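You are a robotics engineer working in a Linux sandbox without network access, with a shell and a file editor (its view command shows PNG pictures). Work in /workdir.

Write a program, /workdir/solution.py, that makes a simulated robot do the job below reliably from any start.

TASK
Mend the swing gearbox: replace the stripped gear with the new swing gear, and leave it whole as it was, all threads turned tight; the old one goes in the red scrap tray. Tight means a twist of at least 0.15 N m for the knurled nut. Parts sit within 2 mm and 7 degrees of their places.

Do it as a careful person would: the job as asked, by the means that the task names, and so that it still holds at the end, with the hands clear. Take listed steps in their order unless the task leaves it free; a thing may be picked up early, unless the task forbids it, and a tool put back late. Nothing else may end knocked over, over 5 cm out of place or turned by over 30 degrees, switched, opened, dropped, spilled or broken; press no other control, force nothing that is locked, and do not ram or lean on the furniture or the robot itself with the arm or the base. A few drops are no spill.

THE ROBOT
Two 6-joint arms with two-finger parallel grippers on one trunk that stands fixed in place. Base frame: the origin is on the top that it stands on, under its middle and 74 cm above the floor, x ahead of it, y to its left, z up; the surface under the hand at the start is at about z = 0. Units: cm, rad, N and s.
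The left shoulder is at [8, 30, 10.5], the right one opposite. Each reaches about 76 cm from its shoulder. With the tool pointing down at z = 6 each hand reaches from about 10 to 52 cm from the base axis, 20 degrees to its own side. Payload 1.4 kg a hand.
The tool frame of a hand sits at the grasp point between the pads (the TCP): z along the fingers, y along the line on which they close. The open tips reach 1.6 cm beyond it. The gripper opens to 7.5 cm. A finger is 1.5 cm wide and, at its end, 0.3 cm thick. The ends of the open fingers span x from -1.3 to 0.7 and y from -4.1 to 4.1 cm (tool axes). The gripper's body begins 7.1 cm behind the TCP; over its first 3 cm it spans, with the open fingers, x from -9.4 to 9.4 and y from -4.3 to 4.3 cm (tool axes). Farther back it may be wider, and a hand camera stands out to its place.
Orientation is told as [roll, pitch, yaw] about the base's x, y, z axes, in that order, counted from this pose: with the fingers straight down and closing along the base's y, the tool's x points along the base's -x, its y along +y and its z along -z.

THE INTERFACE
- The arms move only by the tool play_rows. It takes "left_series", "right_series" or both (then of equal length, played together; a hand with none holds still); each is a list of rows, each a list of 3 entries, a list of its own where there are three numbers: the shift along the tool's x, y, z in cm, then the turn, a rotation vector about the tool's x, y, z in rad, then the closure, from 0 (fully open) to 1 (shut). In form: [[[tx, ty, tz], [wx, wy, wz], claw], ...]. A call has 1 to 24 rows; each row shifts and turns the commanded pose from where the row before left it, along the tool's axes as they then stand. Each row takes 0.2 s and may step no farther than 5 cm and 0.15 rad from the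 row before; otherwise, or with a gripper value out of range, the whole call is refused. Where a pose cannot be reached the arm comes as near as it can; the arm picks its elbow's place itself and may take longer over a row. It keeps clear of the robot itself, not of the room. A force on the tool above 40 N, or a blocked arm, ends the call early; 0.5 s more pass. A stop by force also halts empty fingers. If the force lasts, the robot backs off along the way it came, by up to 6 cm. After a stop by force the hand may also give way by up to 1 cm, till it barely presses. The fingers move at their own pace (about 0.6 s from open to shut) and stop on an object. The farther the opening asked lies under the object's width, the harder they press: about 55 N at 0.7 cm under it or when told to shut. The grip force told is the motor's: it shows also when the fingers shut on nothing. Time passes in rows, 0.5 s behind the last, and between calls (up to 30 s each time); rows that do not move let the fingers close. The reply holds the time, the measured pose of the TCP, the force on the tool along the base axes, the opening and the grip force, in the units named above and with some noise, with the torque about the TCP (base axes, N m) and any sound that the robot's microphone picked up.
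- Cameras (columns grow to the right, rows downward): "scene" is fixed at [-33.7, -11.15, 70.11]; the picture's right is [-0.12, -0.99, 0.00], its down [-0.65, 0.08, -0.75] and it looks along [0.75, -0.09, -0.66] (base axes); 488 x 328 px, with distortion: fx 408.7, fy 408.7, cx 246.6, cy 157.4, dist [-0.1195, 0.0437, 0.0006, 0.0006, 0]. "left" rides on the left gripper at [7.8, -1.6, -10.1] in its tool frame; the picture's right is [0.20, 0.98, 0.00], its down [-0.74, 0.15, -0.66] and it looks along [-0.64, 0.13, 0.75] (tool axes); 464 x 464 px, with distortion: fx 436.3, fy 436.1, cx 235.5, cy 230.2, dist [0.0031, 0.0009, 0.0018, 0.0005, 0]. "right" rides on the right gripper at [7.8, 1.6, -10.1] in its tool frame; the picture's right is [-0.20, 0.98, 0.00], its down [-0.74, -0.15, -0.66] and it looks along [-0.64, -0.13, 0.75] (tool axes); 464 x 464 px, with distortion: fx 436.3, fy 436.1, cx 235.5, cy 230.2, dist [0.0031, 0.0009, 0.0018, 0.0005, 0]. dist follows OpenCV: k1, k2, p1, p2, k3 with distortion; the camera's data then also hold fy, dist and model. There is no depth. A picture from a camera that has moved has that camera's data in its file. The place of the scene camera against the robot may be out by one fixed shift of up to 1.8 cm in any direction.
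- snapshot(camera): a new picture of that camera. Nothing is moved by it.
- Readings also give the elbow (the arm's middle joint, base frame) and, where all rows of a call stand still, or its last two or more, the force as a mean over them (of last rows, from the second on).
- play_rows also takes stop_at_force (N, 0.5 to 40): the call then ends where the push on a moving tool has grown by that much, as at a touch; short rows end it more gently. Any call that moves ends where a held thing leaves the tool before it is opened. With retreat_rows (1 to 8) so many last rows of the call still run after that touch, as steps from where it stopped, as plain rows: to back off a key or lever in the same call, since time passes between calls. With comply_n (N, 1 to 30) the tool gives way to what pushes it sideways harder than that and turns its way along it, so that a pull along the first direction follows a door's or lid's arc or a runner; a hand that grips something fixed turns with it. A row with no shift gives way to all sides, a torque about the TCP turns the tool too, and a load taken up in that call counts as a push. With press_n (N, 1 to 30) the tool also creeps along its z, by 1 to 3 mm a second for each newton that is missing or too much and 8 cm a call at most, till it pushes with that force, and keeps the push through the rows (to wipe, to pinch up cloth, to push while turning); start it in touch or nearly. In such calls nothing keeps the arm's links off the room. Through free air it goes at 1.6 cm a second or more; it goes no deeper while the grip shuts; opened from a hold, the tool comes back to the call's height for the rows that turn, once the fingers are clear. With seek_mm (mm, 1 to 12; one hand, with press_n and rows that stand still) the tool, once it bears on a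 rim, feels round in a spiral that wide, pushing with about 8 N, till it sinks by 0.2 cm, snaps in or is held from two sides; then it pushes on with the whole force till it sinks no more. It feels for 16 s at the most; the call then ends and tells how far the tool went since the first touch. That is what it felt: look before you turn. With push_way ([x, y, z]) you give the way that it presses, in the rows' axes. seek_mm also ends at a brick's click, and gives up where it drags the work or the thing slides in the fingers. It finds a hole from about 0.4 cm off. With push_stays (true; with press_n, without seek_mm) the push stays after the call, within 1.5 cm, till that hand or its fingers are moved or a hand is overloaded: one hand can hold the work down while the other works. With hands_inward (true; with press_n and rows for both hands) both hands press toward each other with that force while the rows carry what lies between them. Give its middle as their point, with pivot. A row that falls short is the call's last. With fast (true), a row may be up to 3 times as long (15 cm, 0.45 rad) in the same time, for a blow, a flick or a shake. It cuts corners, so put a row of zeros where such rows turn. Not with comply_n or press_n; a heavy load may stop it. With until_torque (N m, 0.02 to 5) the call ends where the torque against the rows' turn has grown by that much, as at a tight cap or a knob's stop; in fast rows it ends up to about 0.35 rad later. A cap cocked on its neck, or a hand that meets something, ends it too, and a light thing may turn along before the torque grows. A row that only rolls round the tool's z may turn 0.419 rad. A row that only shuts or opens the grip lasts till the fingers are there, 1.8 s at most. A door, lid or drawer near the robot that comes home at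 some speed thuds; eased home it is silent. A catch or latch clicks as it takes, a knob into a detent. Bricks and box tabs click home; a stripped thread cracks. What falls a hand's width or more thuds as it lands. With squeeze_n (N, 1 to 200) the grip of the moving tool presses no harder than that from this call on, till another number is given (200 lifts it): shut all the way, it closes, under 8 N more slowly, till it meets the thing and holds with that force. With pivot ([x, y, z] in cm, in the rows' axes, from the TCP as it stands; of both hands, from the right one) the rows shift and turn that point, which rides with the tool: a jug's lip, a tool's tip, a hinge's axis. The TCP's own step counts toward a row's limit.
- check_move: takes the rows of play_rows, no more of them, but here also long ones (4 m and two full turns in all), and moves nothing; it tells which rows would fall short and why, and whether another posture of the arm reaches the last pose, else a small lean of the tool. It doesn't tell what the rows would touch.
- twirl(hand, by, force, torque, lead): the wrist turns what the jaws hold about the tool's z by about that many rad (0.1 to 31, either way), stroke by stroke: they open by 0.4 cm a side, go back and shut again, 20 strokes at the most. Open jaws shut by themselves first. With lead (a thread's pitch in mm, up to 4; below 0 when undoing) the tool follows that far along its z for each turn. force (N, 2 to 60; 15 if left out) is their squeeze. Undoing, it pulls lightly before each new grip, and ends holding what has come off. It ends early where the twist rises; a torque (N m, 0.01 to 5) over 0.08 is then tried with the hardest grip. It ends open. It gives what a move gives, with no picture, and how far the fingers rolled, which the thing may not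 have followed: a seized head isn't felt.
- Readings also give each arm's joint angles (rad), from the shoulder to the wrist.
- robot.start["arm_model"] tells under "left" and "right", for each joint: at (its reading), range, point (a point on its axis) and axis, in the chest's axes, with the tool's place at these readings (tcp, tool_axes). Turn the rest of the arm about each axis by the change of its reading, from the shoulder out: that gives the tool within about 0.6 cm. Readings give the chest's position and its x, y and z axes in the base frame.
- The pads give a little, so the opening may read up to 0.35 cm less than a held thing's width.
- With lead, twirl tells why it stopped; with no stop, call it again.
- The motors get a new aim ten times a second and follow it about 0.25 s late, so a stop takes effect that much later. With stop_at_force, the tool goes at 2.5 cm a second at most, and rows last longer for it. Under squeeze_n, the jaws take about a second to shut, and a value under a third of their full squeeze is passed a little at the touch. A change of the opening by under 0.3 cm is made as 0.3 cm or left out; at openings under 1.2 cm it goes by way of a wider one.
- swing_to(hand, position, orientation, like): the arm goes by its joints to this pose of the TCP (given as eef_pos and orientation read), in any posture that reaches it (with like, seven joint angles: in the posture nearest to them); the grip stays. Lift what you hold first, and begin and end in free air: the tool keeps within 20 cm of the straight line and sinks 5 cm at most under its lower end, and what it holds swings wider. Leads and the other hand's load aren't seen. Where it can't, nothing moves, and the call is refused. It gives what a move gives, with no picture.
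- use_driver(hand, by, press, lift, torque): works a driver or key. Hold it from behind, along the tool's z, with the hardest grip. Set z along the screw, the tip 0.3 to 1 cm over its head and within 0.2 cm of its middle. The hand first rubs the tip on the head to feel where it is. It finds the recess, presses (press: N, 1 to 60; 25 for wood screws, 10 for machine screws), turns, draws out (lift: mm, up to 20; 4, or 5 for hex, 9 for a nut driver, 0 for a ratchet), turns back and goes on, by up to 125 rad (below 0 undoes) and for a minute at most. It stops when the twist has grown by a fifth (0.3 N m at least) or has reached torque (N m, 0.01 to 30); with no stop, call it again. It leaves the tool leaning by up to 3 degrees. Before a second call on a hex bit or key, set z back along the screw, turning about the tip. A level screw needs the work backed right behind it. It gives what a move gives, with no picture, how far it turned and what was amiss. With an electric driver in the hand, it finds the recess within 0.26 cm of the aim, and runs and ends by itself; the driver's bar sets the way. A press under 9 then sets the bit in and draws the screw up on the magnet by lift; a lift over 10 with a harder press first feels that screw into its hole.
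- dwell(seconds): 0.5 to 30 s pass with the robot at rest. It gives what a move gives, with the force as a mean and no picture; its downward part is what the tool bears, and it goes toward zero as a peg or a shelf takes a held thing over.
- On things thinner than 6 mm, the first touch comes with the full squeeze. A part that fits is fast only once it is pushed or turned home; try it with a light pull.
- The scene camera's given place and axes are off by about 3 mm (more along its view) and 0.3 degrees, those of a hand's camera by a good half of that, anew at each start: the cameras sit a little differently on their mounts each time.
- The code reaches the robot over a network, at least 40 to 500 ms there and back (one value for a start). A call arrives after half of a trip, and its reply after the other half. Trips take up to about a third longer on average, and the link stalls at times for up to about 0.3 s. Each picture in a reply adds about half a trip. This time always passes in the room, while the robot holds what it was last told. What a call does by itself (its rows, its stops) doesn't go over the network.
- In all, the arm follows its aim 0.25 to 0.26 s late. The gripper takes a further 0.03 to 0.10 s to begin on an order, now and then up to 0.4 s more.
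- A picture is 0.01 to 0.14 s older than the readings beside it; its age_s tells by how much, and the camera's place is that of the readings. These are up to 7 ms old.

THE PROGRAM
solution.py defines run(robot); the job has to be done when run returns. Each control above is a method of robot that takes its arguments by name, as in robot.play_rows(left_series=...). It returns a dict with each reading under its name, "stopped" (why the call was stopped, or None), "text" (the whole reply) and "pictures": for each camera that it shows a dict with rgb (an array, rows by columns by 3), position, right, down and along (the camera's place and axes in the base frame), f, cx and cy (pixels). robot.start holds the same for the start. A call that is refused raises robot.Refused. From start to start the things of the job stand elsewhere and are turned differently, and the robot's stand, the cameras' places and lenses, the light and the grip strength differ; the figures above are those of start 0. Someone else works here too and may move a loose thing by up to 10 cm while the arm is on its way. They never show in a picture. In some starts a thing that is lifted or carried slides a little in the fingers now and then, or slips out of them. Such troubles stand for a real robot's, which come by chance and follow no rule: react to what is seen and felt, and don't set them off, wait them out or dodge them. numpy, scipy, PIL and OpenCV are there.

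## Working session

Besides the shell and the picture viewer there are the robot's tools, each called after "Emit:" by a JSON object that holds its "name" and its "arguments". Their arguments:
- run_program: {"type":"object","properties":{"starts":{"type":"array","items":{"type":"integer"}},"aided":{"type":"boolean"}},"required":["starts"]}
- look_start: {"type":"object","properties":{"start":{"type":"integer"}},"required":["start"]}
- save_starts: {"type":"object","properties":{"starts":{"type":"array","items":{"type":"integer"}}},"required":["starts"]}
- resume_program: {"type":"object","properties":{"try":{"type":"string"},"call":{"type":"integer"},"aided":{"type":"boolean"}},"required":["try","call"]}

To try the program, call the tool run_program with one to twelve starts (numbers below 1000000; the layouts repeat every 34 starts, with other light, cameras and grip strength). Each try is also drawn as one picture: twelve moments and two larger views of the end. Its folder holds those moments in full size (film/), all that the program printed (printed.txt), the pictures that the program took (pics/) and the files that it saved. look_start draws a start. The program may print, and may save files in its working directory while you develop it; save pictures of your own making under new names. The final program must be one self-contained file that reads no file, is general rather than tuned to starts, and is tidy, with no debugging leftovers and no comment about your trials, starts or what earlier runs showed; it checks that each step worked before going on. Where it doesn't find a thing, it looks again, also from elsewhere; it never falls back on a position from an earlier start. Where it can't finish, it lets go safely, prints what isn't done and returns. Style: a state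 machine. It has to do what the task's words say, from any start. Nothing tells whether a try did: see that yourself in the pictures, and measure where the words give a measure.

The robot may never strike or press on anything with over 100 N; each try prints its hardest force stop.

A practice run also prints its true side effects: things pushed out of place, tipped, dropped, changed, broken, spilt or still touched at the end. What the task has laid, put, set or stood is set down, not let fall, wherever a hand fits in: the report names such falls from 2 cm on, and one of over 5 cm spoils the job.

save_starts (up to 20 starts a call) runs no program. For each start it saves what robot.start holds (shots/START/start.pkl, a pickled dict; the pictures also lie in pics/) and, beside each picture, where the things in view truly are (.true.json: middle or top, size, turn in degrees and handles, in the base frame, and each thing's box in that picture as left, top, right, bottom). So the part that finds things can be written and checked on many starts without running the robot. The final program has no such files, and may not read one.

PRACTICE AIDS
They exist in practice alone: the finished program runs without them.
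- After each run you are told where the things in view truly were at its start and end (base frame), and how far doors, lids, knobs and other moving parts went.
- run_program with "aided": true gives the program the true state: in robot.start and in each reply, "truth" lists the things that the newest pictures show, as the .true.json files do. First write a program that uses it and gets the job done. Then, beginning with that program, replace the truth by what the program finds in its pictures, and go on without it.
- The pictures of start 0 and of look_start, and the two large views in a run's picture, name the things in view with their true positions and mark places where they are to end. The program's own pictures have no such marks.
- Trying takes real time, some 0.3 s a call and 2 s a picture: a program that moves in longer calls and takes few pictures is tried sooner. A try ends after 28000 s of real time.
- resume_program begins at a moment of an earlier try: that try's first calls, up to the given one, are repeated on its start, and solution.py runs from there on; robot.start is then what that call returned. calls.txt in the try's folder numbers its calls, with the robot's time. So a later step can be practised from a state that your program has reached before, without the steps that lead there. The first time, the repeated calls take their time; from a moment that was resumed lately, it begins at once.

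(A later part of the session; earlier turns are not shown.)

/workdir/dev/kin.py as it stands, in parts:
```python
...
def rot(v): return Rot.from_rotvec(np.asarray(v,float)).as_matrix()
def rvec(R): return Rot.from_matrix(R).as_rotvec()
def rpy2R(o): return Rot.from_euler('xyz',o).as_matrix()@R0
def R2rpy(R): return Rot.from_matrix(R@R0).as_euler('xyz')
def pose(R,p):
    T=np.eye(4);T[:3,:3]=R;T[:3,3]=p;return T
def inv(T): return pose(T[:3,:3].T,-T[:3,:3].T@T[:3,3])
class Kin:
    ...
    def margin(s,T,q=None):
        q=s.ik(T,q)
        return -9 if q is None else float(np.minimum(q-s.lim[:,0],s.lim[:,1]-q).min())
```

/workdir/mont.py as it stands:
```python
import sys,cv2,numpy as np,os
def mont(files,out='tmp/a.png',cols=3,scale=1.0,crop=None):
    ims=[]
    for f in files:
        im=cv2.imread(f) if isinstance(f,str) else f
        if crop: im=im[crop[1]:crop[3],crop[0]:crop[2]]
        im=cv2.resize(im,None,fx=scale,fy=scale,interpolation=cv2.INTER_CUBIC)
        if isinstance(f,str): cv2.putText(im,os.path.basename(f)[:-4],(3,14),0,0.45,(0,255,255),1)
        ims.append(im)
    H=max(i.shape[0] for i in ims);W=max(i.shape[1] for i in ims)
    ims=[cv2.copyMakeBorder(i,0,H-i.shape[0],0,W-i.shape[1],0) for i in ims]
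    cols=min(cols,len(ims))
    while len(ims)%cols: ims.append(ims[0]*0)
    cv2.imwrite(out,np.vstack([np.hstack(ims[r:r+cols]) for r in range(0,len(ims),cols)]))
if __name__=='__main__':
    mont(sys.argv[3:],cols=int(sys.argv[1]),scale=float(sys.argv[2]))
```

```bash
cd /workdir && cat > dev/lib.py <<'E'
import numpy as np,pickle,time
from kin import *
np.set_printoptions(precision=3,suppress=True,linewidth=170)
LOG=[]
class Arm:
    def __init__(s,robot,h):
        s.robot=robot;s.h=h
        st=robot.start if 'arm_model' in robot.start else pickle.load(open('/workdir/shots/0/start.pkl','rb'))
        s.kin=Kin(st,h);s.read(robot.start);s.cmd=s.T.copy();s.claw=0 if s.f<5 else 1
    def read(s,r):
        h=s.h;s.r=r;s.T=pose(rpy2R(r[h+'_orientation']),r[h+'_eef_pos']);s.q=np.array(r[h+'_joint angles'])[[0,1,3,4,5,6]]
        s.F=np.array(r.get(h+'_mean force',r[h+'_force']));s.M=np.array(r[h+'_moment']);s.w=r[h+'_grip_width'];s.f=r[h+'_grasp_force']
    def show(s,tag=''):
        r=s.r
        extra=[l for l in r['text'].split('\n') if not l.startswith(('left_','right_','chest','time','left joints','right joints'))]
        print(f"{tag} t={r['time']} p={s.T[:3,3]} o={R2rpy(s.T[:3,:3])} e={s.T[:3,3]-s.cmd[:3,3]} F={s.F} M={s.M} w={s.w} g={s.f}",r['stopped'] or '',*extra)
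    def rows(s,rows,**kw):
        r=s.robot.play_rows(**{s.h+'_series':rows},**kw);s.read(r);LOG.append(dict(r));return r
    def go(s,p=None,R=None,claw=None,step=2.5,still=0,tag='go',**kw):
        p=s.cmd[:3,3].copy() if p is None else np.array(p,float);R=s.cmd[:3,:3].copy() if R is None else R
        if claw is not None: s.claw=claw
        dr=rvec(s.cmd[:3,:3].T@R);d=p-s.cmd[:3,3]
        n=int(max(1,np.ceil(np.linalg.norm(d)/step),np.ceil(np.linalg.norm(dr)/0.13)))
        rows=[];Rp=s.cmd[:3,:3]
        for i in range(n):
            rows.append([(Rp.T@d/n).tolist(),(dr/n).tolist(),s.claw]);Rp=Rp@rot(dr/n)
        rows+=[[[0,0,0],[0,0,0],s.claw]]*still
        s.cmd=pose(R,p)
        for i in range(0,len(rows),24):
            r=s.rows(rows[i:i+24],**kw)
            if r['stopped'] or 'short' in r['text']: break
        if tag: s.show(tag)
        if r['stopped'] or 'short' in r['text']: s.cmd=s.T.copy()
        return r
    def rel(s,d,**kw): return s.go(s.cmd[:3,3]+np.array(d,float),**kw)
    def snap(s,c=None,tag=''):
        r=s.robot.snapshot(camera=c or s.h);d=dict(r);d['T']=s.T.copy();d['q']=s.q.copy();d['w']=s.w;d['tag']=tag;d['h']=s.h;LOG.append(d);return r['pictures'][c or s.h]
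def save(): pickle.dump(LOG,open('log.pkl','wb'))
E
cat > solution.py <<'E'
import sys;sys.path.insert(0,'/workdir/dev')
from lib import *
def run(robot):
    a=Arm(robot,'right')
    def ori(yaw,lean,spin=0): return rot([0,0,yaw])@rot([0,-lean,0])@rpy2R([0,0,spin])
    ex=np.array([0.777,-0.629,0]);ey=np.array([0.629,0.777,0]);c=np.array([54.9,7.1,0])
    a.go([35,-20,22],ori(0.6,0.4))
    for u,v,z,l in [(0,-22,25,0.45),(10,-15,26,0.5),(3,-13,27,0.55),(-4,-13,27,0.6),(-9,-15,27,0.65),(-6,-18,20,0.55),(2,-17,18,0.45),(10,-17,18,0.4)]:
        p=c+u*ex+v*ey+[0,0,z]
        R=ori(0.89,l)
        print(a.kin.margin(pose(R,p)))
        a.go(p,R);a.snap()
    a.go([30,-12,20],ori(0.6,0.25));a.snap()
    a.go([22,0,12],ori(1.1,0.0));a.snap()
    a.go([17.6,5.2,8],ori(1.1,0.0));a.snap()
    for c in (0.3,0.6,0.8,1):
        a.go(claw=c);a.snap()
    a.go([17.6,5.2,5],ori(1.1,0.0),claw=0);a.snap()
    save()
E
```

```text
(no output)
```

Emit:
{"name": "run_program", "arguments": {"starts": [0]}}

```text
start 0: the program ran to its end; ended at 30 s after 33 calls; force stops 0; side effects: none; picture: runs/004_start0/film.png
truly, at the start (base frame, cm): swing gear case middle [31.4, -14.9, 3.8], turned -57.0 degrees; new swing gear middle [17.6, 5.2, 1.5], turned -41.0 degrees; worm wheel middle [28.3, -15.3, 5.6], turned -57.0 degrees; gearbox cover middle [29.1, -16.5, 6.5], turned -57.0 degrees; knurled nut middle [26.0, -11.8, 7.0], turned -57.0 degrees; knurled nut middle [32.1, -21.2, 7.0], turned -57.0 degrees; scrap top [52.8, -29.3, 0.4], turned -10.0 degrees; red scrap tray middle [52.8, -29.3, 1.2], turned -10.0 degrees; gearbox leaflet middle [54.9, 7.1, 13.3], turned -39.0 degrees; blue spares tray middle [17.6, 5.2, 0.6], turned -41.0 degrees
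truly, at the end (base frame, cm): swing gear case middle [31.4, -14.9, 3.8], turned -57.0 degrees; new swing gear middle [17.6, 5.2, 1.5], turned -41.0 degrees; worm wheel middle [28.3, -15.3, 5.6], turned -57.0 degrees; gearbox cover middle [29.1, -16.5, 6.5], turned -57.0 degrees; knurled nut middle [26.0, -11.8, 7.0], turned -57.0 degrees; scrap top [52.8, -29.3, 0.4], turned -10.0 degrees; blue spares tray middle [17.6, 5.2, 0.6], turned -41.0 degrees; gearbox leaflet middle [54.9, 7.1, 13.3], turned -39.0 degrees
as far as the arm can: row 1 (row 1: joint 4 at its end (1 is at the shoulder); short by 1.3 cm and 0.0 rad)
-9
go t=6.1 p=[42.43 -9.84 25.  ] o=[-0.002 -0.466  0.892] e=[-6.624 -4.952 -2.   ] F=[-0.7  0.2 -0.5] M=[-0.01  0.02 -0.04] w=7.5 g=0.0  right hand out of reach, approached as far as the arm can: row 1 (row 1: joint 4 at its end (1 is at the shoulder); short by 1.7 cm and 0.017 rad)
-9
go t=7.6 p=[42.82 -6.38 25.74] o=[-0.002 -0.524  0.89 ] e=[-0.795 -5.895 -1.26 ] F=[-0.3 -0.4 -0.7] M=[-0.02  0.04 -0.04] w=7.5 g=0.1  right hand out of reach, approached as far as the arm can: row 2 (row 2: joint 4 at its end (1 is at the shoulder); short by 1.3 cm and 0.017 rad)
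0.2374262737626296
go t=9.4 p=[38.83  1.26 26.7 ] o=[ 0.003 -0.65   0.892] e=[ 0.358  0.154 -0.3  ] F=[ 0.5  0.4 -0.5] M=[ 0.   -0.03  0.  ] w=7.5 g=0.0 
0.4589343656309921
go t=11.3 p=[39.14 -2.96 19.64] o=[-0.005 -0.55   0.887] e=[ 0.224  0.152 -0.36 ] F=[3.3 3.8 2.8] M=[-0.05 -0.01  0.  ] w=7.5 g=0.2 
0.26645690576643233
go t=13.3 p=[45.9  -7.39 17.61] o=[-0.005 -0.454  0.888] e=[ 0.139 -0.023 -0.39 ] F=[-5.8 -2.5 -3.9] M=[ 0.02 -0.01 -0.02] w=7.5 g=0.0 
-9
go t=15.1 p=[ 50.04 -10.76  17.62] o=[ 0.    -0.412  0.89 ] e=[-1.937  1.639 -0.38 ] F=[-2.  -0.6 -1.8] M=[-0.02  0.   -0.08] w=7.5 g=0.1  right hand out of reach, approached as far as the arm can: row 3 (row 3: joint 4 at its end (1 is at the shoulder); short by 0.7 cm and 0.0 rad)
go t=18.0 p=[ 30.19 -11.89  19.91] o=[ 0.002 -0.26   0.599] e=[ 0.19  0.11 -0.09] F=[ 1.2  0.4 -0.4] M=[0.06 0.02 0.05] w=7.5 g=0.0 
go t=20.4 p=[22.27 -0.03 11.94] o=[-0.007 -0.013  1.093] e=[ 0.27 -0.03 -0.06] F=[-2.3 -5.2 -2.3] M=[-0.01  0.   -0.05] w=7.5 g=0.1 
go t=22.3 p=[17.86  5.15  7.91] o=[-0.007 -0.007  1.096] e=[ 0.26 -0.05 -0.09] F=[-1.  -4.7 -2.4] M=[ 0.   -0.04  0.08] w=7.5 g=0.1 
go t=23.8 p=[17.88  5.15  7.92] o=[-0.005 -0.009  1.098] e=[ 0.28 -0.05 -0.08] F=[ 0.12 -0.27  0.05] M=[-0.01  0.    0.05] w=5.29 g=0.0 
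go t=25.2 p=[17.88  5.15  7.92] o=[-0.005 -0.009  1.096] e=[ 0.28 -0.05 -0.08] F=[-0.13 -0.94 -0.25] M=[-0.02  0.    0.01] w=3.0 g=0.0 
go t=26.7 p=[17.87  5.15  7.92] o=[-0.005 -0.009  1.096] e=[ 0.27 -0.05 -0.08] F=[ 0.11 -0.66  0.09] M=[0.01 0.   0.02] w=1.5 g=0.1 
go t=28.1 p=[17.9   5.15  7.92] o=[-0.005 -0.009  1.096] e=[ 0.3  -0.05 -0.08] F=[-0.55 -1.55 -0.65] M=[ 0.01 -0.03  0.01] w=0.0 g=42.2 
go t=29.6 p=[18.    5.31  4.94] o=[-0.005 -0.012  1.096] e=[ 0.4   0.11 -0.06] F=[1.2 4.5 1.5] M=[-0.05 -0.03  0.02] w=7.5 g=0.0
```

```bash
cd /workdir; ls runs/004_start0/pics/*right.png | xargs -n1 basename | tr '\n' ' '; python3 - <<'E'
import glob,cv2
from mont import mont
f=sorted(glob.glob('runs/004_start0/pics/*right.png'))[1:]
mont([cv2.imread(x)[::-1,::-1].copy() for x in f[:8]],cols=4,scale=1)
mont(f[8:],cols=4,scale=1,out='tmp/b.png')
E
```

```text
000_right.png 003_right.png 005_right.png 008_right.png 010_right.png 012_right.png 015_right.png 017_right.png 019_right.png 022_right.png 024_right.png 026_right.png 029_right.png 031_right.png 033_right.png 035_right.png 038_right.png 
```

View /workdir/tmp/a.png

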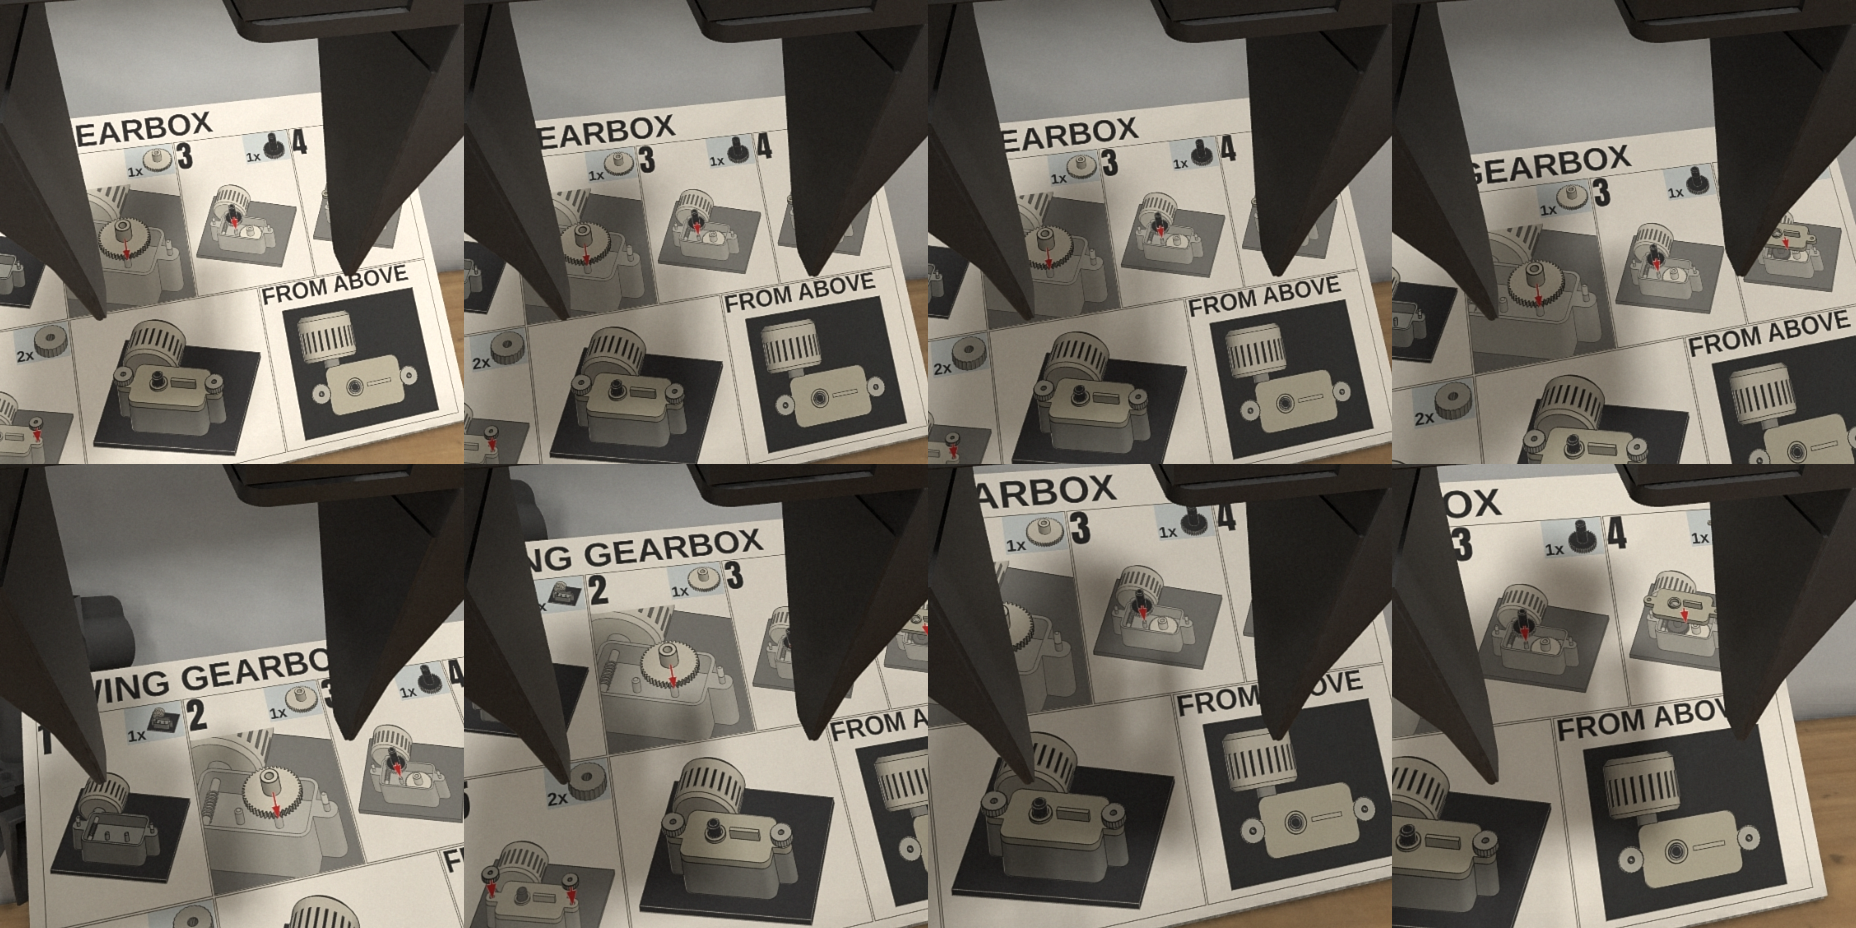

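View /workdir/tmp/b.png

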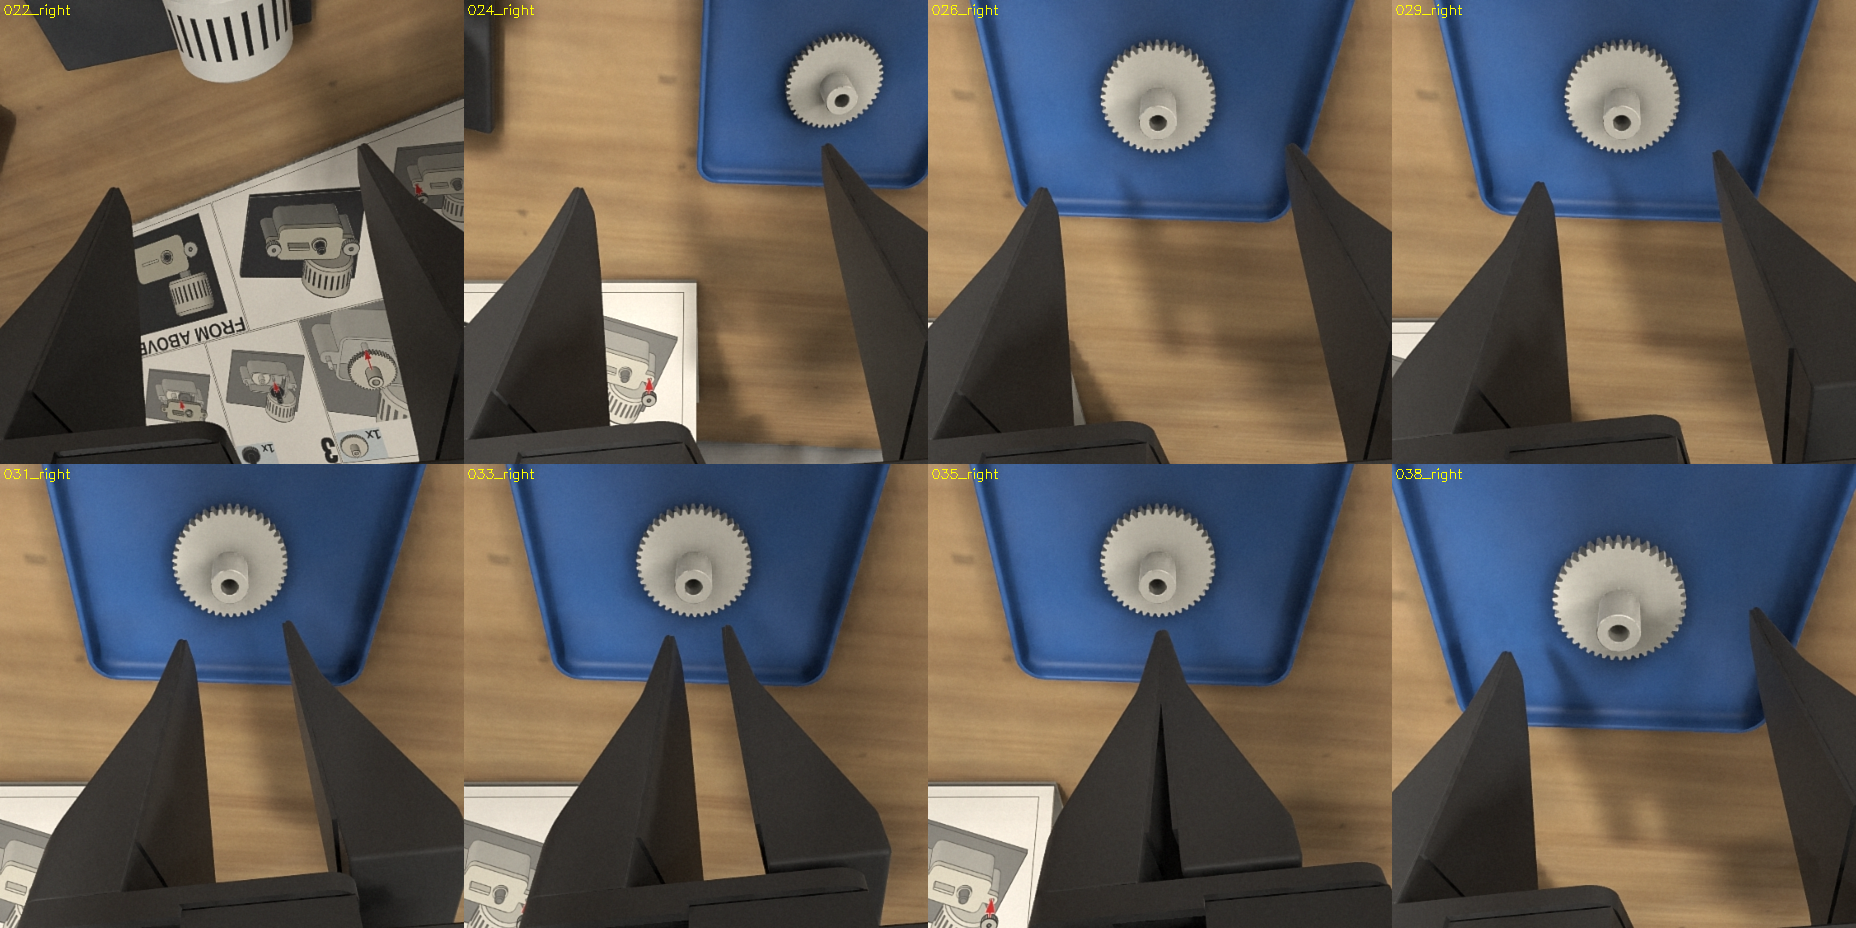

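```bash
cd /workdir; cat > dev/cam.py <<'E'
import numpy as np,cv2,pickle,json,glob
from kin import *
class Cam:
    def __init__(s,p):
        s.rgb=p['rgb'];s.K=np.array([[p['f'],0,p['cx']],[0,p.get('fy',p['f']),p['cy']],[0,0,1]]);s.D=np.array(p.get('dist',np.zeros(5)),float)
        s.T=pose(Rot.from_matrix(np.array([p['right'],p['down'],p['along']]).T).as_matrix(),p['position'])
    def proj(s,P,T=None):
        T=s.T if T is None else T
        c=(np.asarray(P,float)-T[:3,3])@T[:3,:3]
        return cv2.projectPoints(c.reshape(-1,3),np.zeros(3),np.zeros(3),s.K,s.D)[0].reshape(c.shape[:-1]+(2,))
    def ray(s,uv,T=None):
        T=s.T if T is None else T
        n=cv2.undistortPoints(np.asarray(uv,float).reshape(-1,1,2),s.K,s.D).reshape(-1,2)
        return np.c_[n,np.ones(len(n))]@T[:3,:3].T
def snaps(run): return [r for r in pickle.load(open(glob.glob(f'/workdir/runs/{run:03d}_*/log.pkl')[0],'rb')) if 'T' in r]
E
cat > dev/t2.py <<'E'
import sys;sys.path.insert(0,'/workdir/dev')
from cam import *
np.set_printoptions(precision=3,suppress=True,linewidth=170)
acc={}
for i in range(34):
    t=json.load(open(f'/workdir/shots/{i}/pics/000_scene.true.json'))['things']
    c=[x for x in t if x['name']=='gearbox cover'][0];R=rot([0,0,np.radians(c['yaw'])])
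    for x in t:
        if x['name'] in('swing gear case','worm wheel','knurled nut'):
            d=R.T@(np.array(x['centre'])-c['centre']);acc.setdefault(x['name']+('+' if d[0]>3 else ''),[]).append(d)
for k,v in acc.items(): print(k,np.mean(v,0),np.std(v,0))
for i in range(0,34,4):
    s=pickle.load(open(f'/workdir/shots/{i}/start.pkl','rb'))
    for h in('left','right'):
        c=Cam(s['pictures'][h]);M=inv(pose(rpy2R(s[h+'_orientation']),s[h+'_eef_pos']))@c.T
        print(i,h,M[:3,3],M[:3,2],M[:3,0],c.K[[0,1,0,1],[0,1,2,2]],c.D)
S=snaps(4)
out=[]
for r in (S[10],S[11],S[12],S[13]):
    c=Cam(r['pictures']['right']);M=inv(r['T'])@c.T
    X,Z=np.meshgrid(np.arange(-3,3,0.02),np.arange(-5,3,0.02))
    uv=c.proj(np.stack([X,X*0-r['w']/2,Z],-1),M).astype(np.float32)
    im=cv2.remap((255*(c.rgb/255.)**0.6).astype(np.uint8)[...,::-1].copy(),uv[...,0],uv[...,1],cv2.INTER_CUBIC)
    for k in range(8): im[k*50,::3]=(0,255,255) if k==5 else (0,160,0)
    for k in range(6): im[::3,k*50]=(0,255,255) if k==3 else (0,160,0)
    out.append(im)
cv2.imwrite('/workdir/tmp/a.png',np.hstack(out))
E
python3 dev/t2.py
```

```text
swing gear case [-0.015  2.799 -2.7  ] [0.041 0.04  0.   ]
worm wheel [-1.395 -0.013 -0.9  ] [0.038 0.045 0.   ]
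knurled nut [-5.606 -0.001  0.5  ] [0.04  0.043 0.   ]
knurled nut+ [ 5.596 -0.018  0.5  ] [0.044 0.053 0.   ]
0 left [  7.719  -1.727 -10.11 ] [-0.644  0.134  0.753] [0.204 0.979 0.001] [436.3 436.1 235.5 230.2] [0.003 0.001 0.002 0.001 0.   ]
0 right [  7.777   1.62  -10.099] [-0.644 -0.133  0.753] [-0.201  0.98   0.   ] [436.3 436.1 235.5 230.2] [0.003 0.001 0.002 0.001 0.   ]
4 left [  7.652  -1.628 -10.108] [-0.643  0.133  0.754] [ 0.201  0.98  -0.001] [436.3 436.1 235.5 230.2] [0.003 0.001 0.002 0.001 0.   ]
4 right [  7.818   1.568 -10.075] [-0.643 -0.132  0.754] [-0.204  0.979 -0.002] [436.3 436.1 235.5 230.2] [0.003 0.001 0.002 0.001 0.   ]
8 left [  7.767  -1.706 -10.077] [-0.641  0.135  0.755] [ 0.204  0.979 -0.001] [436.3 436.1 235.5 230.2] [0.003 0.001 0.002 0.001 0.   ]
8 right [  7.758   1.605 -10.081] [-0.643 -0.132  0.755] [-0.202  0.979 -0.001] [436.3 436.1 235.5 230.2] [0.003 0.001 0.002 0.001 0.   ]
12 left [  7.664  -1.68  -10.135] [-0.643  0.134  0.754] [ 0.203  0.979 -0.001] [436.3 436.1 235.5 230.2] [0.003 0.001 0.002 0.001 0.   ]
12 right [  7.795   1.606 -10.075] [-0.644 -0.133  0.754] [-0.203  0.979 -0.   ] [436.3 436.1 235.5 230.2] [0.003 0.001 0.002 0.001 0.   ]
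16 left [  7.685  -1.68  -10.138] [-0.641  0.133  0.756] [ 0.203  0.979 -0.   ] [436.3 436.1 235.5 230.2] [0.003 0.001 0.002 0.001 0.   ]
16 right [  7.761   1.615 -10.08 ] [-0.642 -0.134  0.755] [-0.204  0.979  0.   ] [436.3 436.1 235.5 230.2] [0.003 0.001 0.002 0.001 0.   ]
20 left [  7.858  -1.605 -10.116] [-0.642  0.133  0.755] [ 0.202  0.979 -0.001] [436.3 436.1 235.5 230.2] [0.003 0.001 0.002 0.001 0.   ]
20 right [  7.746   1.655 -10.068] [-0.643 -0.133  0.754] [-0.203  0.979  0.   ] [436.3 436.1 235.5 230.2] [0.003 0.001 0.002 0.001 0.   ]
24 left [  7.893  -1.59  -10.103] [-0.642  0.132  0.755] [0.203 0.979 0.001] [436.3 436.1 235.5 230.2] [0.003 0.001 0.002 0.001 0.   ]
24 right [  7.74    1.635 -10.077] [-0.643 -0.132  0.754] [-0.201  0.979 -0.   ] [436.3 436.1 235.5 230.2] [0.003 0.001 0.002 0.001 0.   ]
28 left [  7.667  -1.591 -10.132] [-0.643  0.134  0.754] [ 0.203  0.979 -0.001] [436.3 436.1 235.5 230.2] [0.003 0.001 0.002 0.001 0.   ]
28 right [  7.775   1.594 -10.087] [-0.644 -0.133  0.754] [-0.203  0.979 -0.001] [436.3 436.1 235.5 230.2] [0.003 0.001 0.002 0.001 0.   ]
32 left [  7.693  -1.67  -10.1  ] [-0.642  0.133  0.755] [ 0.202  0.979 -0.   ] [436.3 436.1 235.5 230.2] [0.003 0.001 0.002 0.001 0.   ]
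32 right [  7.794   1.605 -10.053] [-0.642 -0.134  0.755] [-0.205  0.979 -0.   ] [436.3 436.1 235.5 230.2] [0.003 0.001 0.002 0.001 0.   ]
```

View /workdir/tmp/a.png

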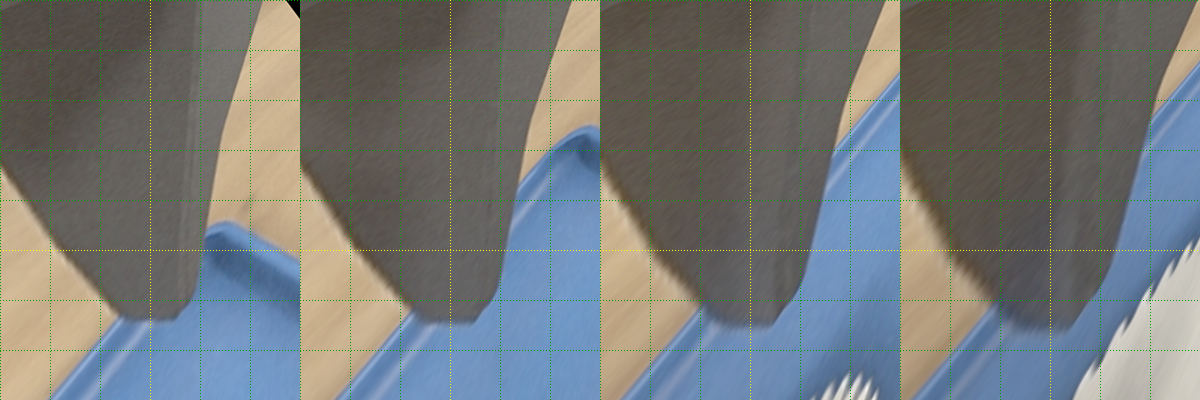

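```bash
cd /workdir && cat > solution.py <<'E'
import sys;sys.path.insert(0,'/workdir/dev')
from lib import *
def ori(yaw,lean,spin=0): return rot([0,0,yaw])@rot([0,-lean,0])@rpy2R([0,0,spin])
def run(robot):
    a=Arm(robot,'right')
    c=np.array([29.1,-16.5,0]);Rg=rot([0,0,np.radians(-57)])
    a.go([35,-22,14.5],ori(0.3,0.05))
    for x,y,z,yaw,lean in [(0,-2,14,0.58,0),(0,-4,15,0.58,0),(0,-3,12,0.58,0),(0,-7,12,0.58,0.4),(0,-10,11,0.58,0.7),(0,-2,12,0.58,-0.15),(-3,-2,14,-0.2,0),(-4,0,14,-1.0,0),(-3,-2,14,-0.2,0),(3,-2,14,1.3,0),(4,0,14,2.15,0),(3,3,14,2.5,0),(0,-2,14,1.3,0),(-5.6,0,11,0.58,0),(-5.6,-1,13,0.58,0),(0,-1,13,0.58,0),(5.6,0,11,0.58,0)]:
        p=c+Rg@[x,y,z];R=ori(0.58,lean,yaw-0.58)
        if a.kin.margin(pose(R,p))<0: print('skip',x,y,z);continue
        a.go(p,R);a.snap()
    save()
E
```

```text
(no output)
```

Emit:
{"name": "run_program", "arguments": {"starts": [0]}}

```text
start 0: the program ran to its end; ended at 37 s after 35 calls; force stops 0; side effects: none; picture: runs/005_start0/film.png
truly, at the start (base frame, cm): swing gear case middle [31.4, -14.9, 3.8], turned -57.0 degrees; new swing gear middle [17.6, 5.2, 1.5], turned -41.0 degrees; worm wheel middle [28.3, -15.3, 5.6], turned -57.0 degrees; gearbox cover middle [29.1, -16.5, 6.5], turned -57.0 degrees; knurled nut middle [26.0, -11.8, 7.0], turned -57.0 degrees; knurled nut middle [32.1, -21.2, 7.0], turned -57.0 degrees; scrap top [52.8, -29.3, 0.4], turned -10.0 degrees; red scrap tray middle [52.8, -29.3, 1.2], turned -10.0 degrees; gearbox leaflet middle [54.9, 7.1, 13.3], turned -39.0 degrees; blue spares tray middle [17.6, 5.2, 0.6], turned -41.0 degrees
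truly, at the end (base frame, cm): swing gear case middle [31.4, -14.9, 3.8], turned -57.0 degrees; new swing gear middle [17.6, 5.2, 1.5], turned -41.0 degrees; worm wheel middle [28.3, -15.3, 5.6], turned -57.0 degrees; gearbox cover middle [29.1, -16.5, 6.5], turned -57.0 degrees; knurled nut middle [26.0, -11.8, 7.0], turned -57.0 degrees; knurled nut middle [32.1, -21.2, 7.0], turned -57.0 degrees; scrap top [52.8, -29.3, 0.4], turned -10.0 degrees; red scrap tray middle [52.8, -29.3, 1.2], turned -10.0 degrees; gearbox leaflet middle [54.9, 7.1, 13.3], turned -39.0 degrees; blue spares tray middle [17.6, 5.2, 0.6], turned -41.0 degrees
  0.8 1.2] M=[-0.01  0.06  0.04] w=7.5 g=0.1 
go t=3.0 p=[ 27.62 -17.72  13.9 ] o=[ 0.003 -0.001  0.574] e=[ 0.197 -0.131 -0.1  ] F=[ 0.4 -0.1 -0.9] M=[-0.01  0.    0.02] w=7.5 g=0.1 
go t=4.2 p=[ 25.84 -18.67  14.83] o=[ 0.003 -0.005  0.579] e=[ 0.095  0.009 -0.17 ] F=[2.7 1.1 1.4] M=[ 0.02  0.   -0.01] w=7.5 g=0.1 
go t=5.7 p=[ 26.55 -18.21  12.17] o=[ 0.003 -0.005  0.578] e=[-0.034 -0.076  0.17 ] F=[0.2 0.6 2.3] M=[-0.02  0.05 -0.05] w=7.5 g=0.0 
go t=7.5 p=[ 23.36 -20.29  12.16] o=[ 0.004 -0.4    0.576] e=[0.131 0.022 0.16 ] F=[0.6 0.9 0.8] M=[-0.03  0.05 -0.06] w=7.5 g=0.1 
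go t=9.0 p=[ 22.08 -21.09  11.65] o=[-0.004 -0.55   0.578] e=[1.367 0.856 0.65 ] F=[ 0.2  1.7 -0.4] M=[ 0.01 -0.06 -0.07] w=7.5 g=0.0  right hand out of reach, approached as far as the arm can: row 2 (row 2: the arm would meet the robot's body; short by 0.6 cm and 0.052 rad)
go t=11.2 p=[ 27.18 -17.67  11.86] o=[0.005 0.145 0.583] e=[-0.243 -0.081 -0.14 ] F=[-3.5 -2.  -1.8] M=[ 0.03 -0.07  0.06] w=7.5 g=0.2 
go t=13.8 p=[ 25.85 -15.07  13.79] o=[ 0.002  0.008 -0.196] e=[ 0.061  0.003 -0.21 ] F=[1.3 0.3 0.4] M=[0.03 0.03 0.04] w=7.5 g=0.0 
go t=16.2 p=[ 26.93 -13.22  13.76] o=[-0.001  0.005 -0.99 ] e=[ 0.009 -0.075 -0.24 ] F=[2.2 0.7 0. ] M=[0.   0.01 0.01] w=7.5 g=0.1 
go t=18.7 p=[ 25.83 -15.26  13.86] o=[ 0.005  0.005 -0.201] e=[ 0.041 -0.187 -0.14 ] F=[-0.1  0.4  0.5] M=[ 0.    0.05 -0.04] w=7.5 g=0.0 
go t=22.2 p=[ 29.12 -19.99  13.78] o=[ 0.007 -0.004  1.302] e=[ 0.063  0.115 -0.22 ] F=[ 0.3 -0.5  0.3] M=[-0.01  0.06 -0.06] w=7.5 g=0.1 
go t=24.7 p=[ 31.32 -19.76  13.75] o=[ 0.002 -0.005  2.158] e=[ 0.041  0.095 -0.25 ] F=[3.  0.9 0.5] M=[-0.03 -0.03  0.07] w=7.5 g=0.1 
go t=26.4 p=[ 33.16 -17.55  13.8 ] o=[ 0.002 -0.005  2.499] e=[-0.09  -0.168 -0.2  ] F=[-1.3 -1.9 -0.5] M=[ 0.   -0.02 -0.01] w=7.5 g=0.0 
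go t=29.5 p=[ 27.53 -17.61  13.83] o=[ 0.002 -0.003  1.3  ] e=[ 0.107 -0.021 -0.17 ] F=[-0.9 -0.7 -0.6] M=[-0.01  0.    0.04] w=7.5 g=0.0 
go t=31.8 p=[ 25.96 -12.09  10.82] o=[0.005 0.005 0.581] e=[-0.09  -0.287 -0.18 ] F=[ 1.  -0.9  1. ] M=[-0.03  0.04  0.03] w=7.5 g=0.1 
go t=33.0 p=[ 25.32 -12.57  12.66] o=[0.005 0.009 0.581] e=[ 0.109 -0.222 -0.34 ] F=[ 0.1  0.3 -0.3] M=[ 0.01  0.   -0.01] w=7.5 g=0.0 
go t=34.7 p=[ 28.25 -17.06  12.66] o=[0.005 0.007 0.581] e=[-0.011 -0.015 -0.34 ] F=[-2.3 -0.7 -1.2] M=[ 0.   -0.01  0.  ] w=7.5 g=0.0 
go t=36.3 p=[ 31.96 -21.25  10.84] o=[0.004 0.004 0.581] e=[-0.19  -0.053 -0.16 ] F=[-4.9 -1.8 -0.6] M=[-0.02 -0.05 -0.01] w=7.5 g=0.1
```

```bash
cd /workdir; python3 mont.py 4 1 $(ls runs/005_start0/pics/*right.png | tail -n +2 | head -12)
```

```text
(no output)
```

View /workdir/tmp/a.png

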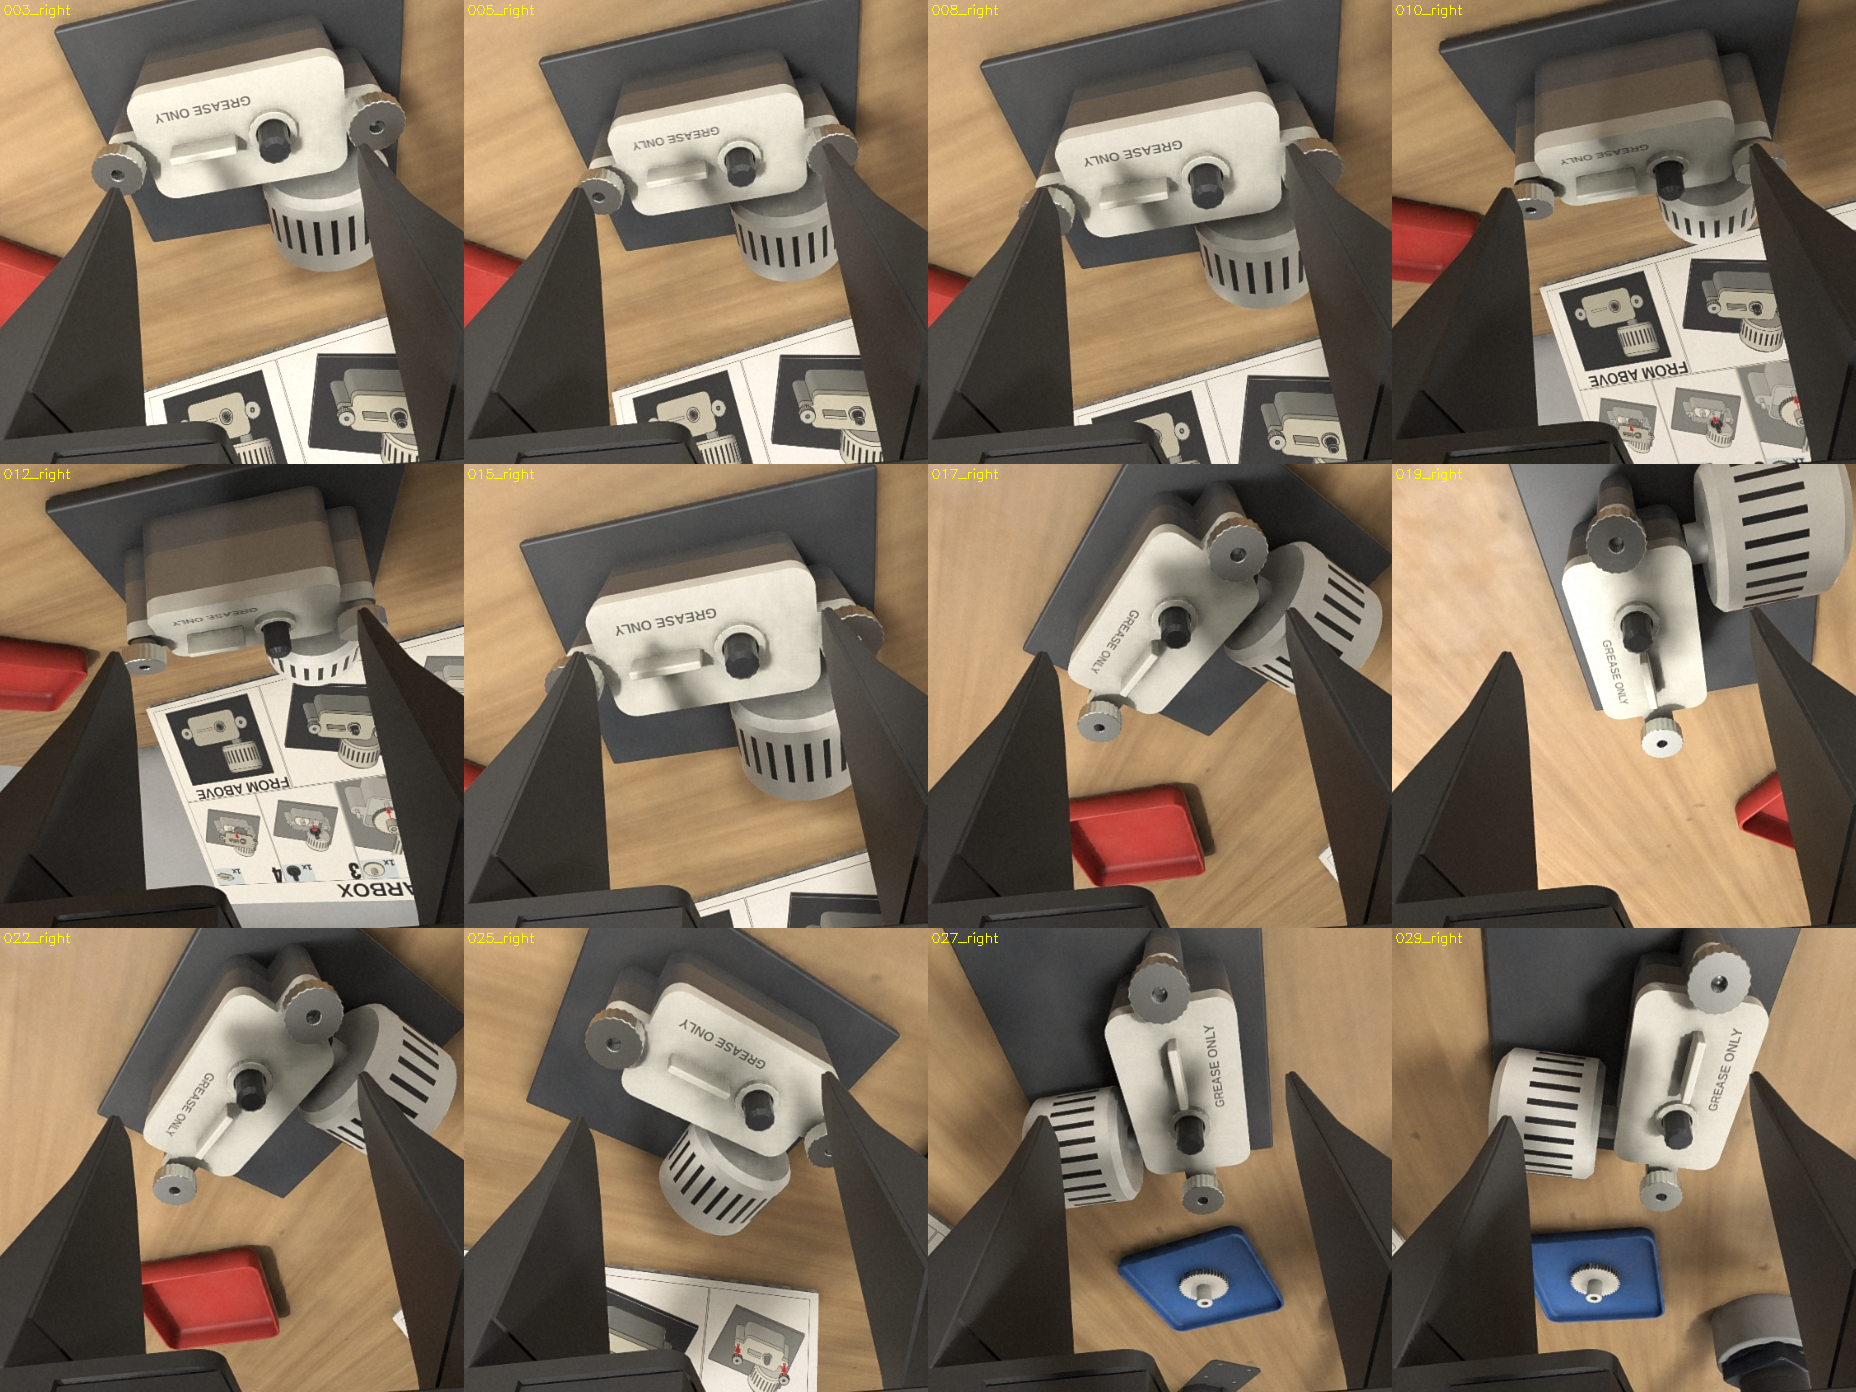

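```bash
cd /workdir; cat > dev/t3.py <<'E'
import sys;sys.path.insert(0,'/workdir/dev')
from cam import *
np.set_printoptions(precision=3,suppress=True,linewidth=170)
S=snaps(5)
G=pose(rot([0,0,np.radians(-57)]),[29.08,-16.48,0])
c=Cam(S[0]['pictures']['right'])
P=np.array([[5.6,0,7.7],[-5.6,0,7.7],[-1.4,0,8.2],[8.5,-4.7,0.6],[8.5,10.3,0.6]]);uv=np.array([[117,175],[376,127],[273,148],[55,32],[154,241]],float)
T=inv(inv(G)@c.T)
ok,rv,tv=cv2.solvePnP(P,uv,c.K,c.D,rvec(T[:3,:3]).reshape(3,1).copy(),T[:3,3].reshape(3,1).copy(),True)
C=inv(pose(rot(rv.ravel()),tv.ravel()));print(c.proj(P,C)-uv)
E=G@C@inv(c.T);print('err',np.degrees(rvec(E[:3,:3])),(G@C@inv(c.T)@S[0]['T'])[:3,3]-S[0]['T'][:3,3])
out=[]
def rect(c,C,z,x0=-8,x1=8,y0=-4,y1=4,k=50):
    X,Y=np.meshgrid(np.arange(x0,x1,1/k),-np.arange(-y1,-y0,1/k))
    uv=c.proj(np.stack([X,Y,X*0+z],-1),C).astype(np.float32)
    im=cv2.remap(c.rgb[...,::-1].copy(),uv[...,0],uv[...,1],cv2.INTER_CUBIC)
    for i in range(y1-y0): im[i*k,::4]=(0,255,255) if i==y1 else (0,160,0)
    for i in range(x1-x0): im[::4,i*k]=(0,255,255) if i==-x0 else (0,160,0)
    return im
cv2.imwrite('/workdir/tmp/a.png',np.vstack([np.hstack([rect(c,C,5.8),rect(c,C,6.2)]),np.hstack([rect(c,C,7.5),cv2.resize(c.rgb[40:200,80:400,::-1],(800,400),interpolation=cv2.INTER_CUBIC)])]))
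E
python3 dev/t3.py
```

```text
[[ 0.224 -0.214]
 [-1.374 -2.003]
 [ 0.782  2.817]
 [ 0.226 -1.423]
 [ 0.382  1.003]]
err [ 0.197 -0.26  -0.892] [-0.062  0.341 -0.063]
```

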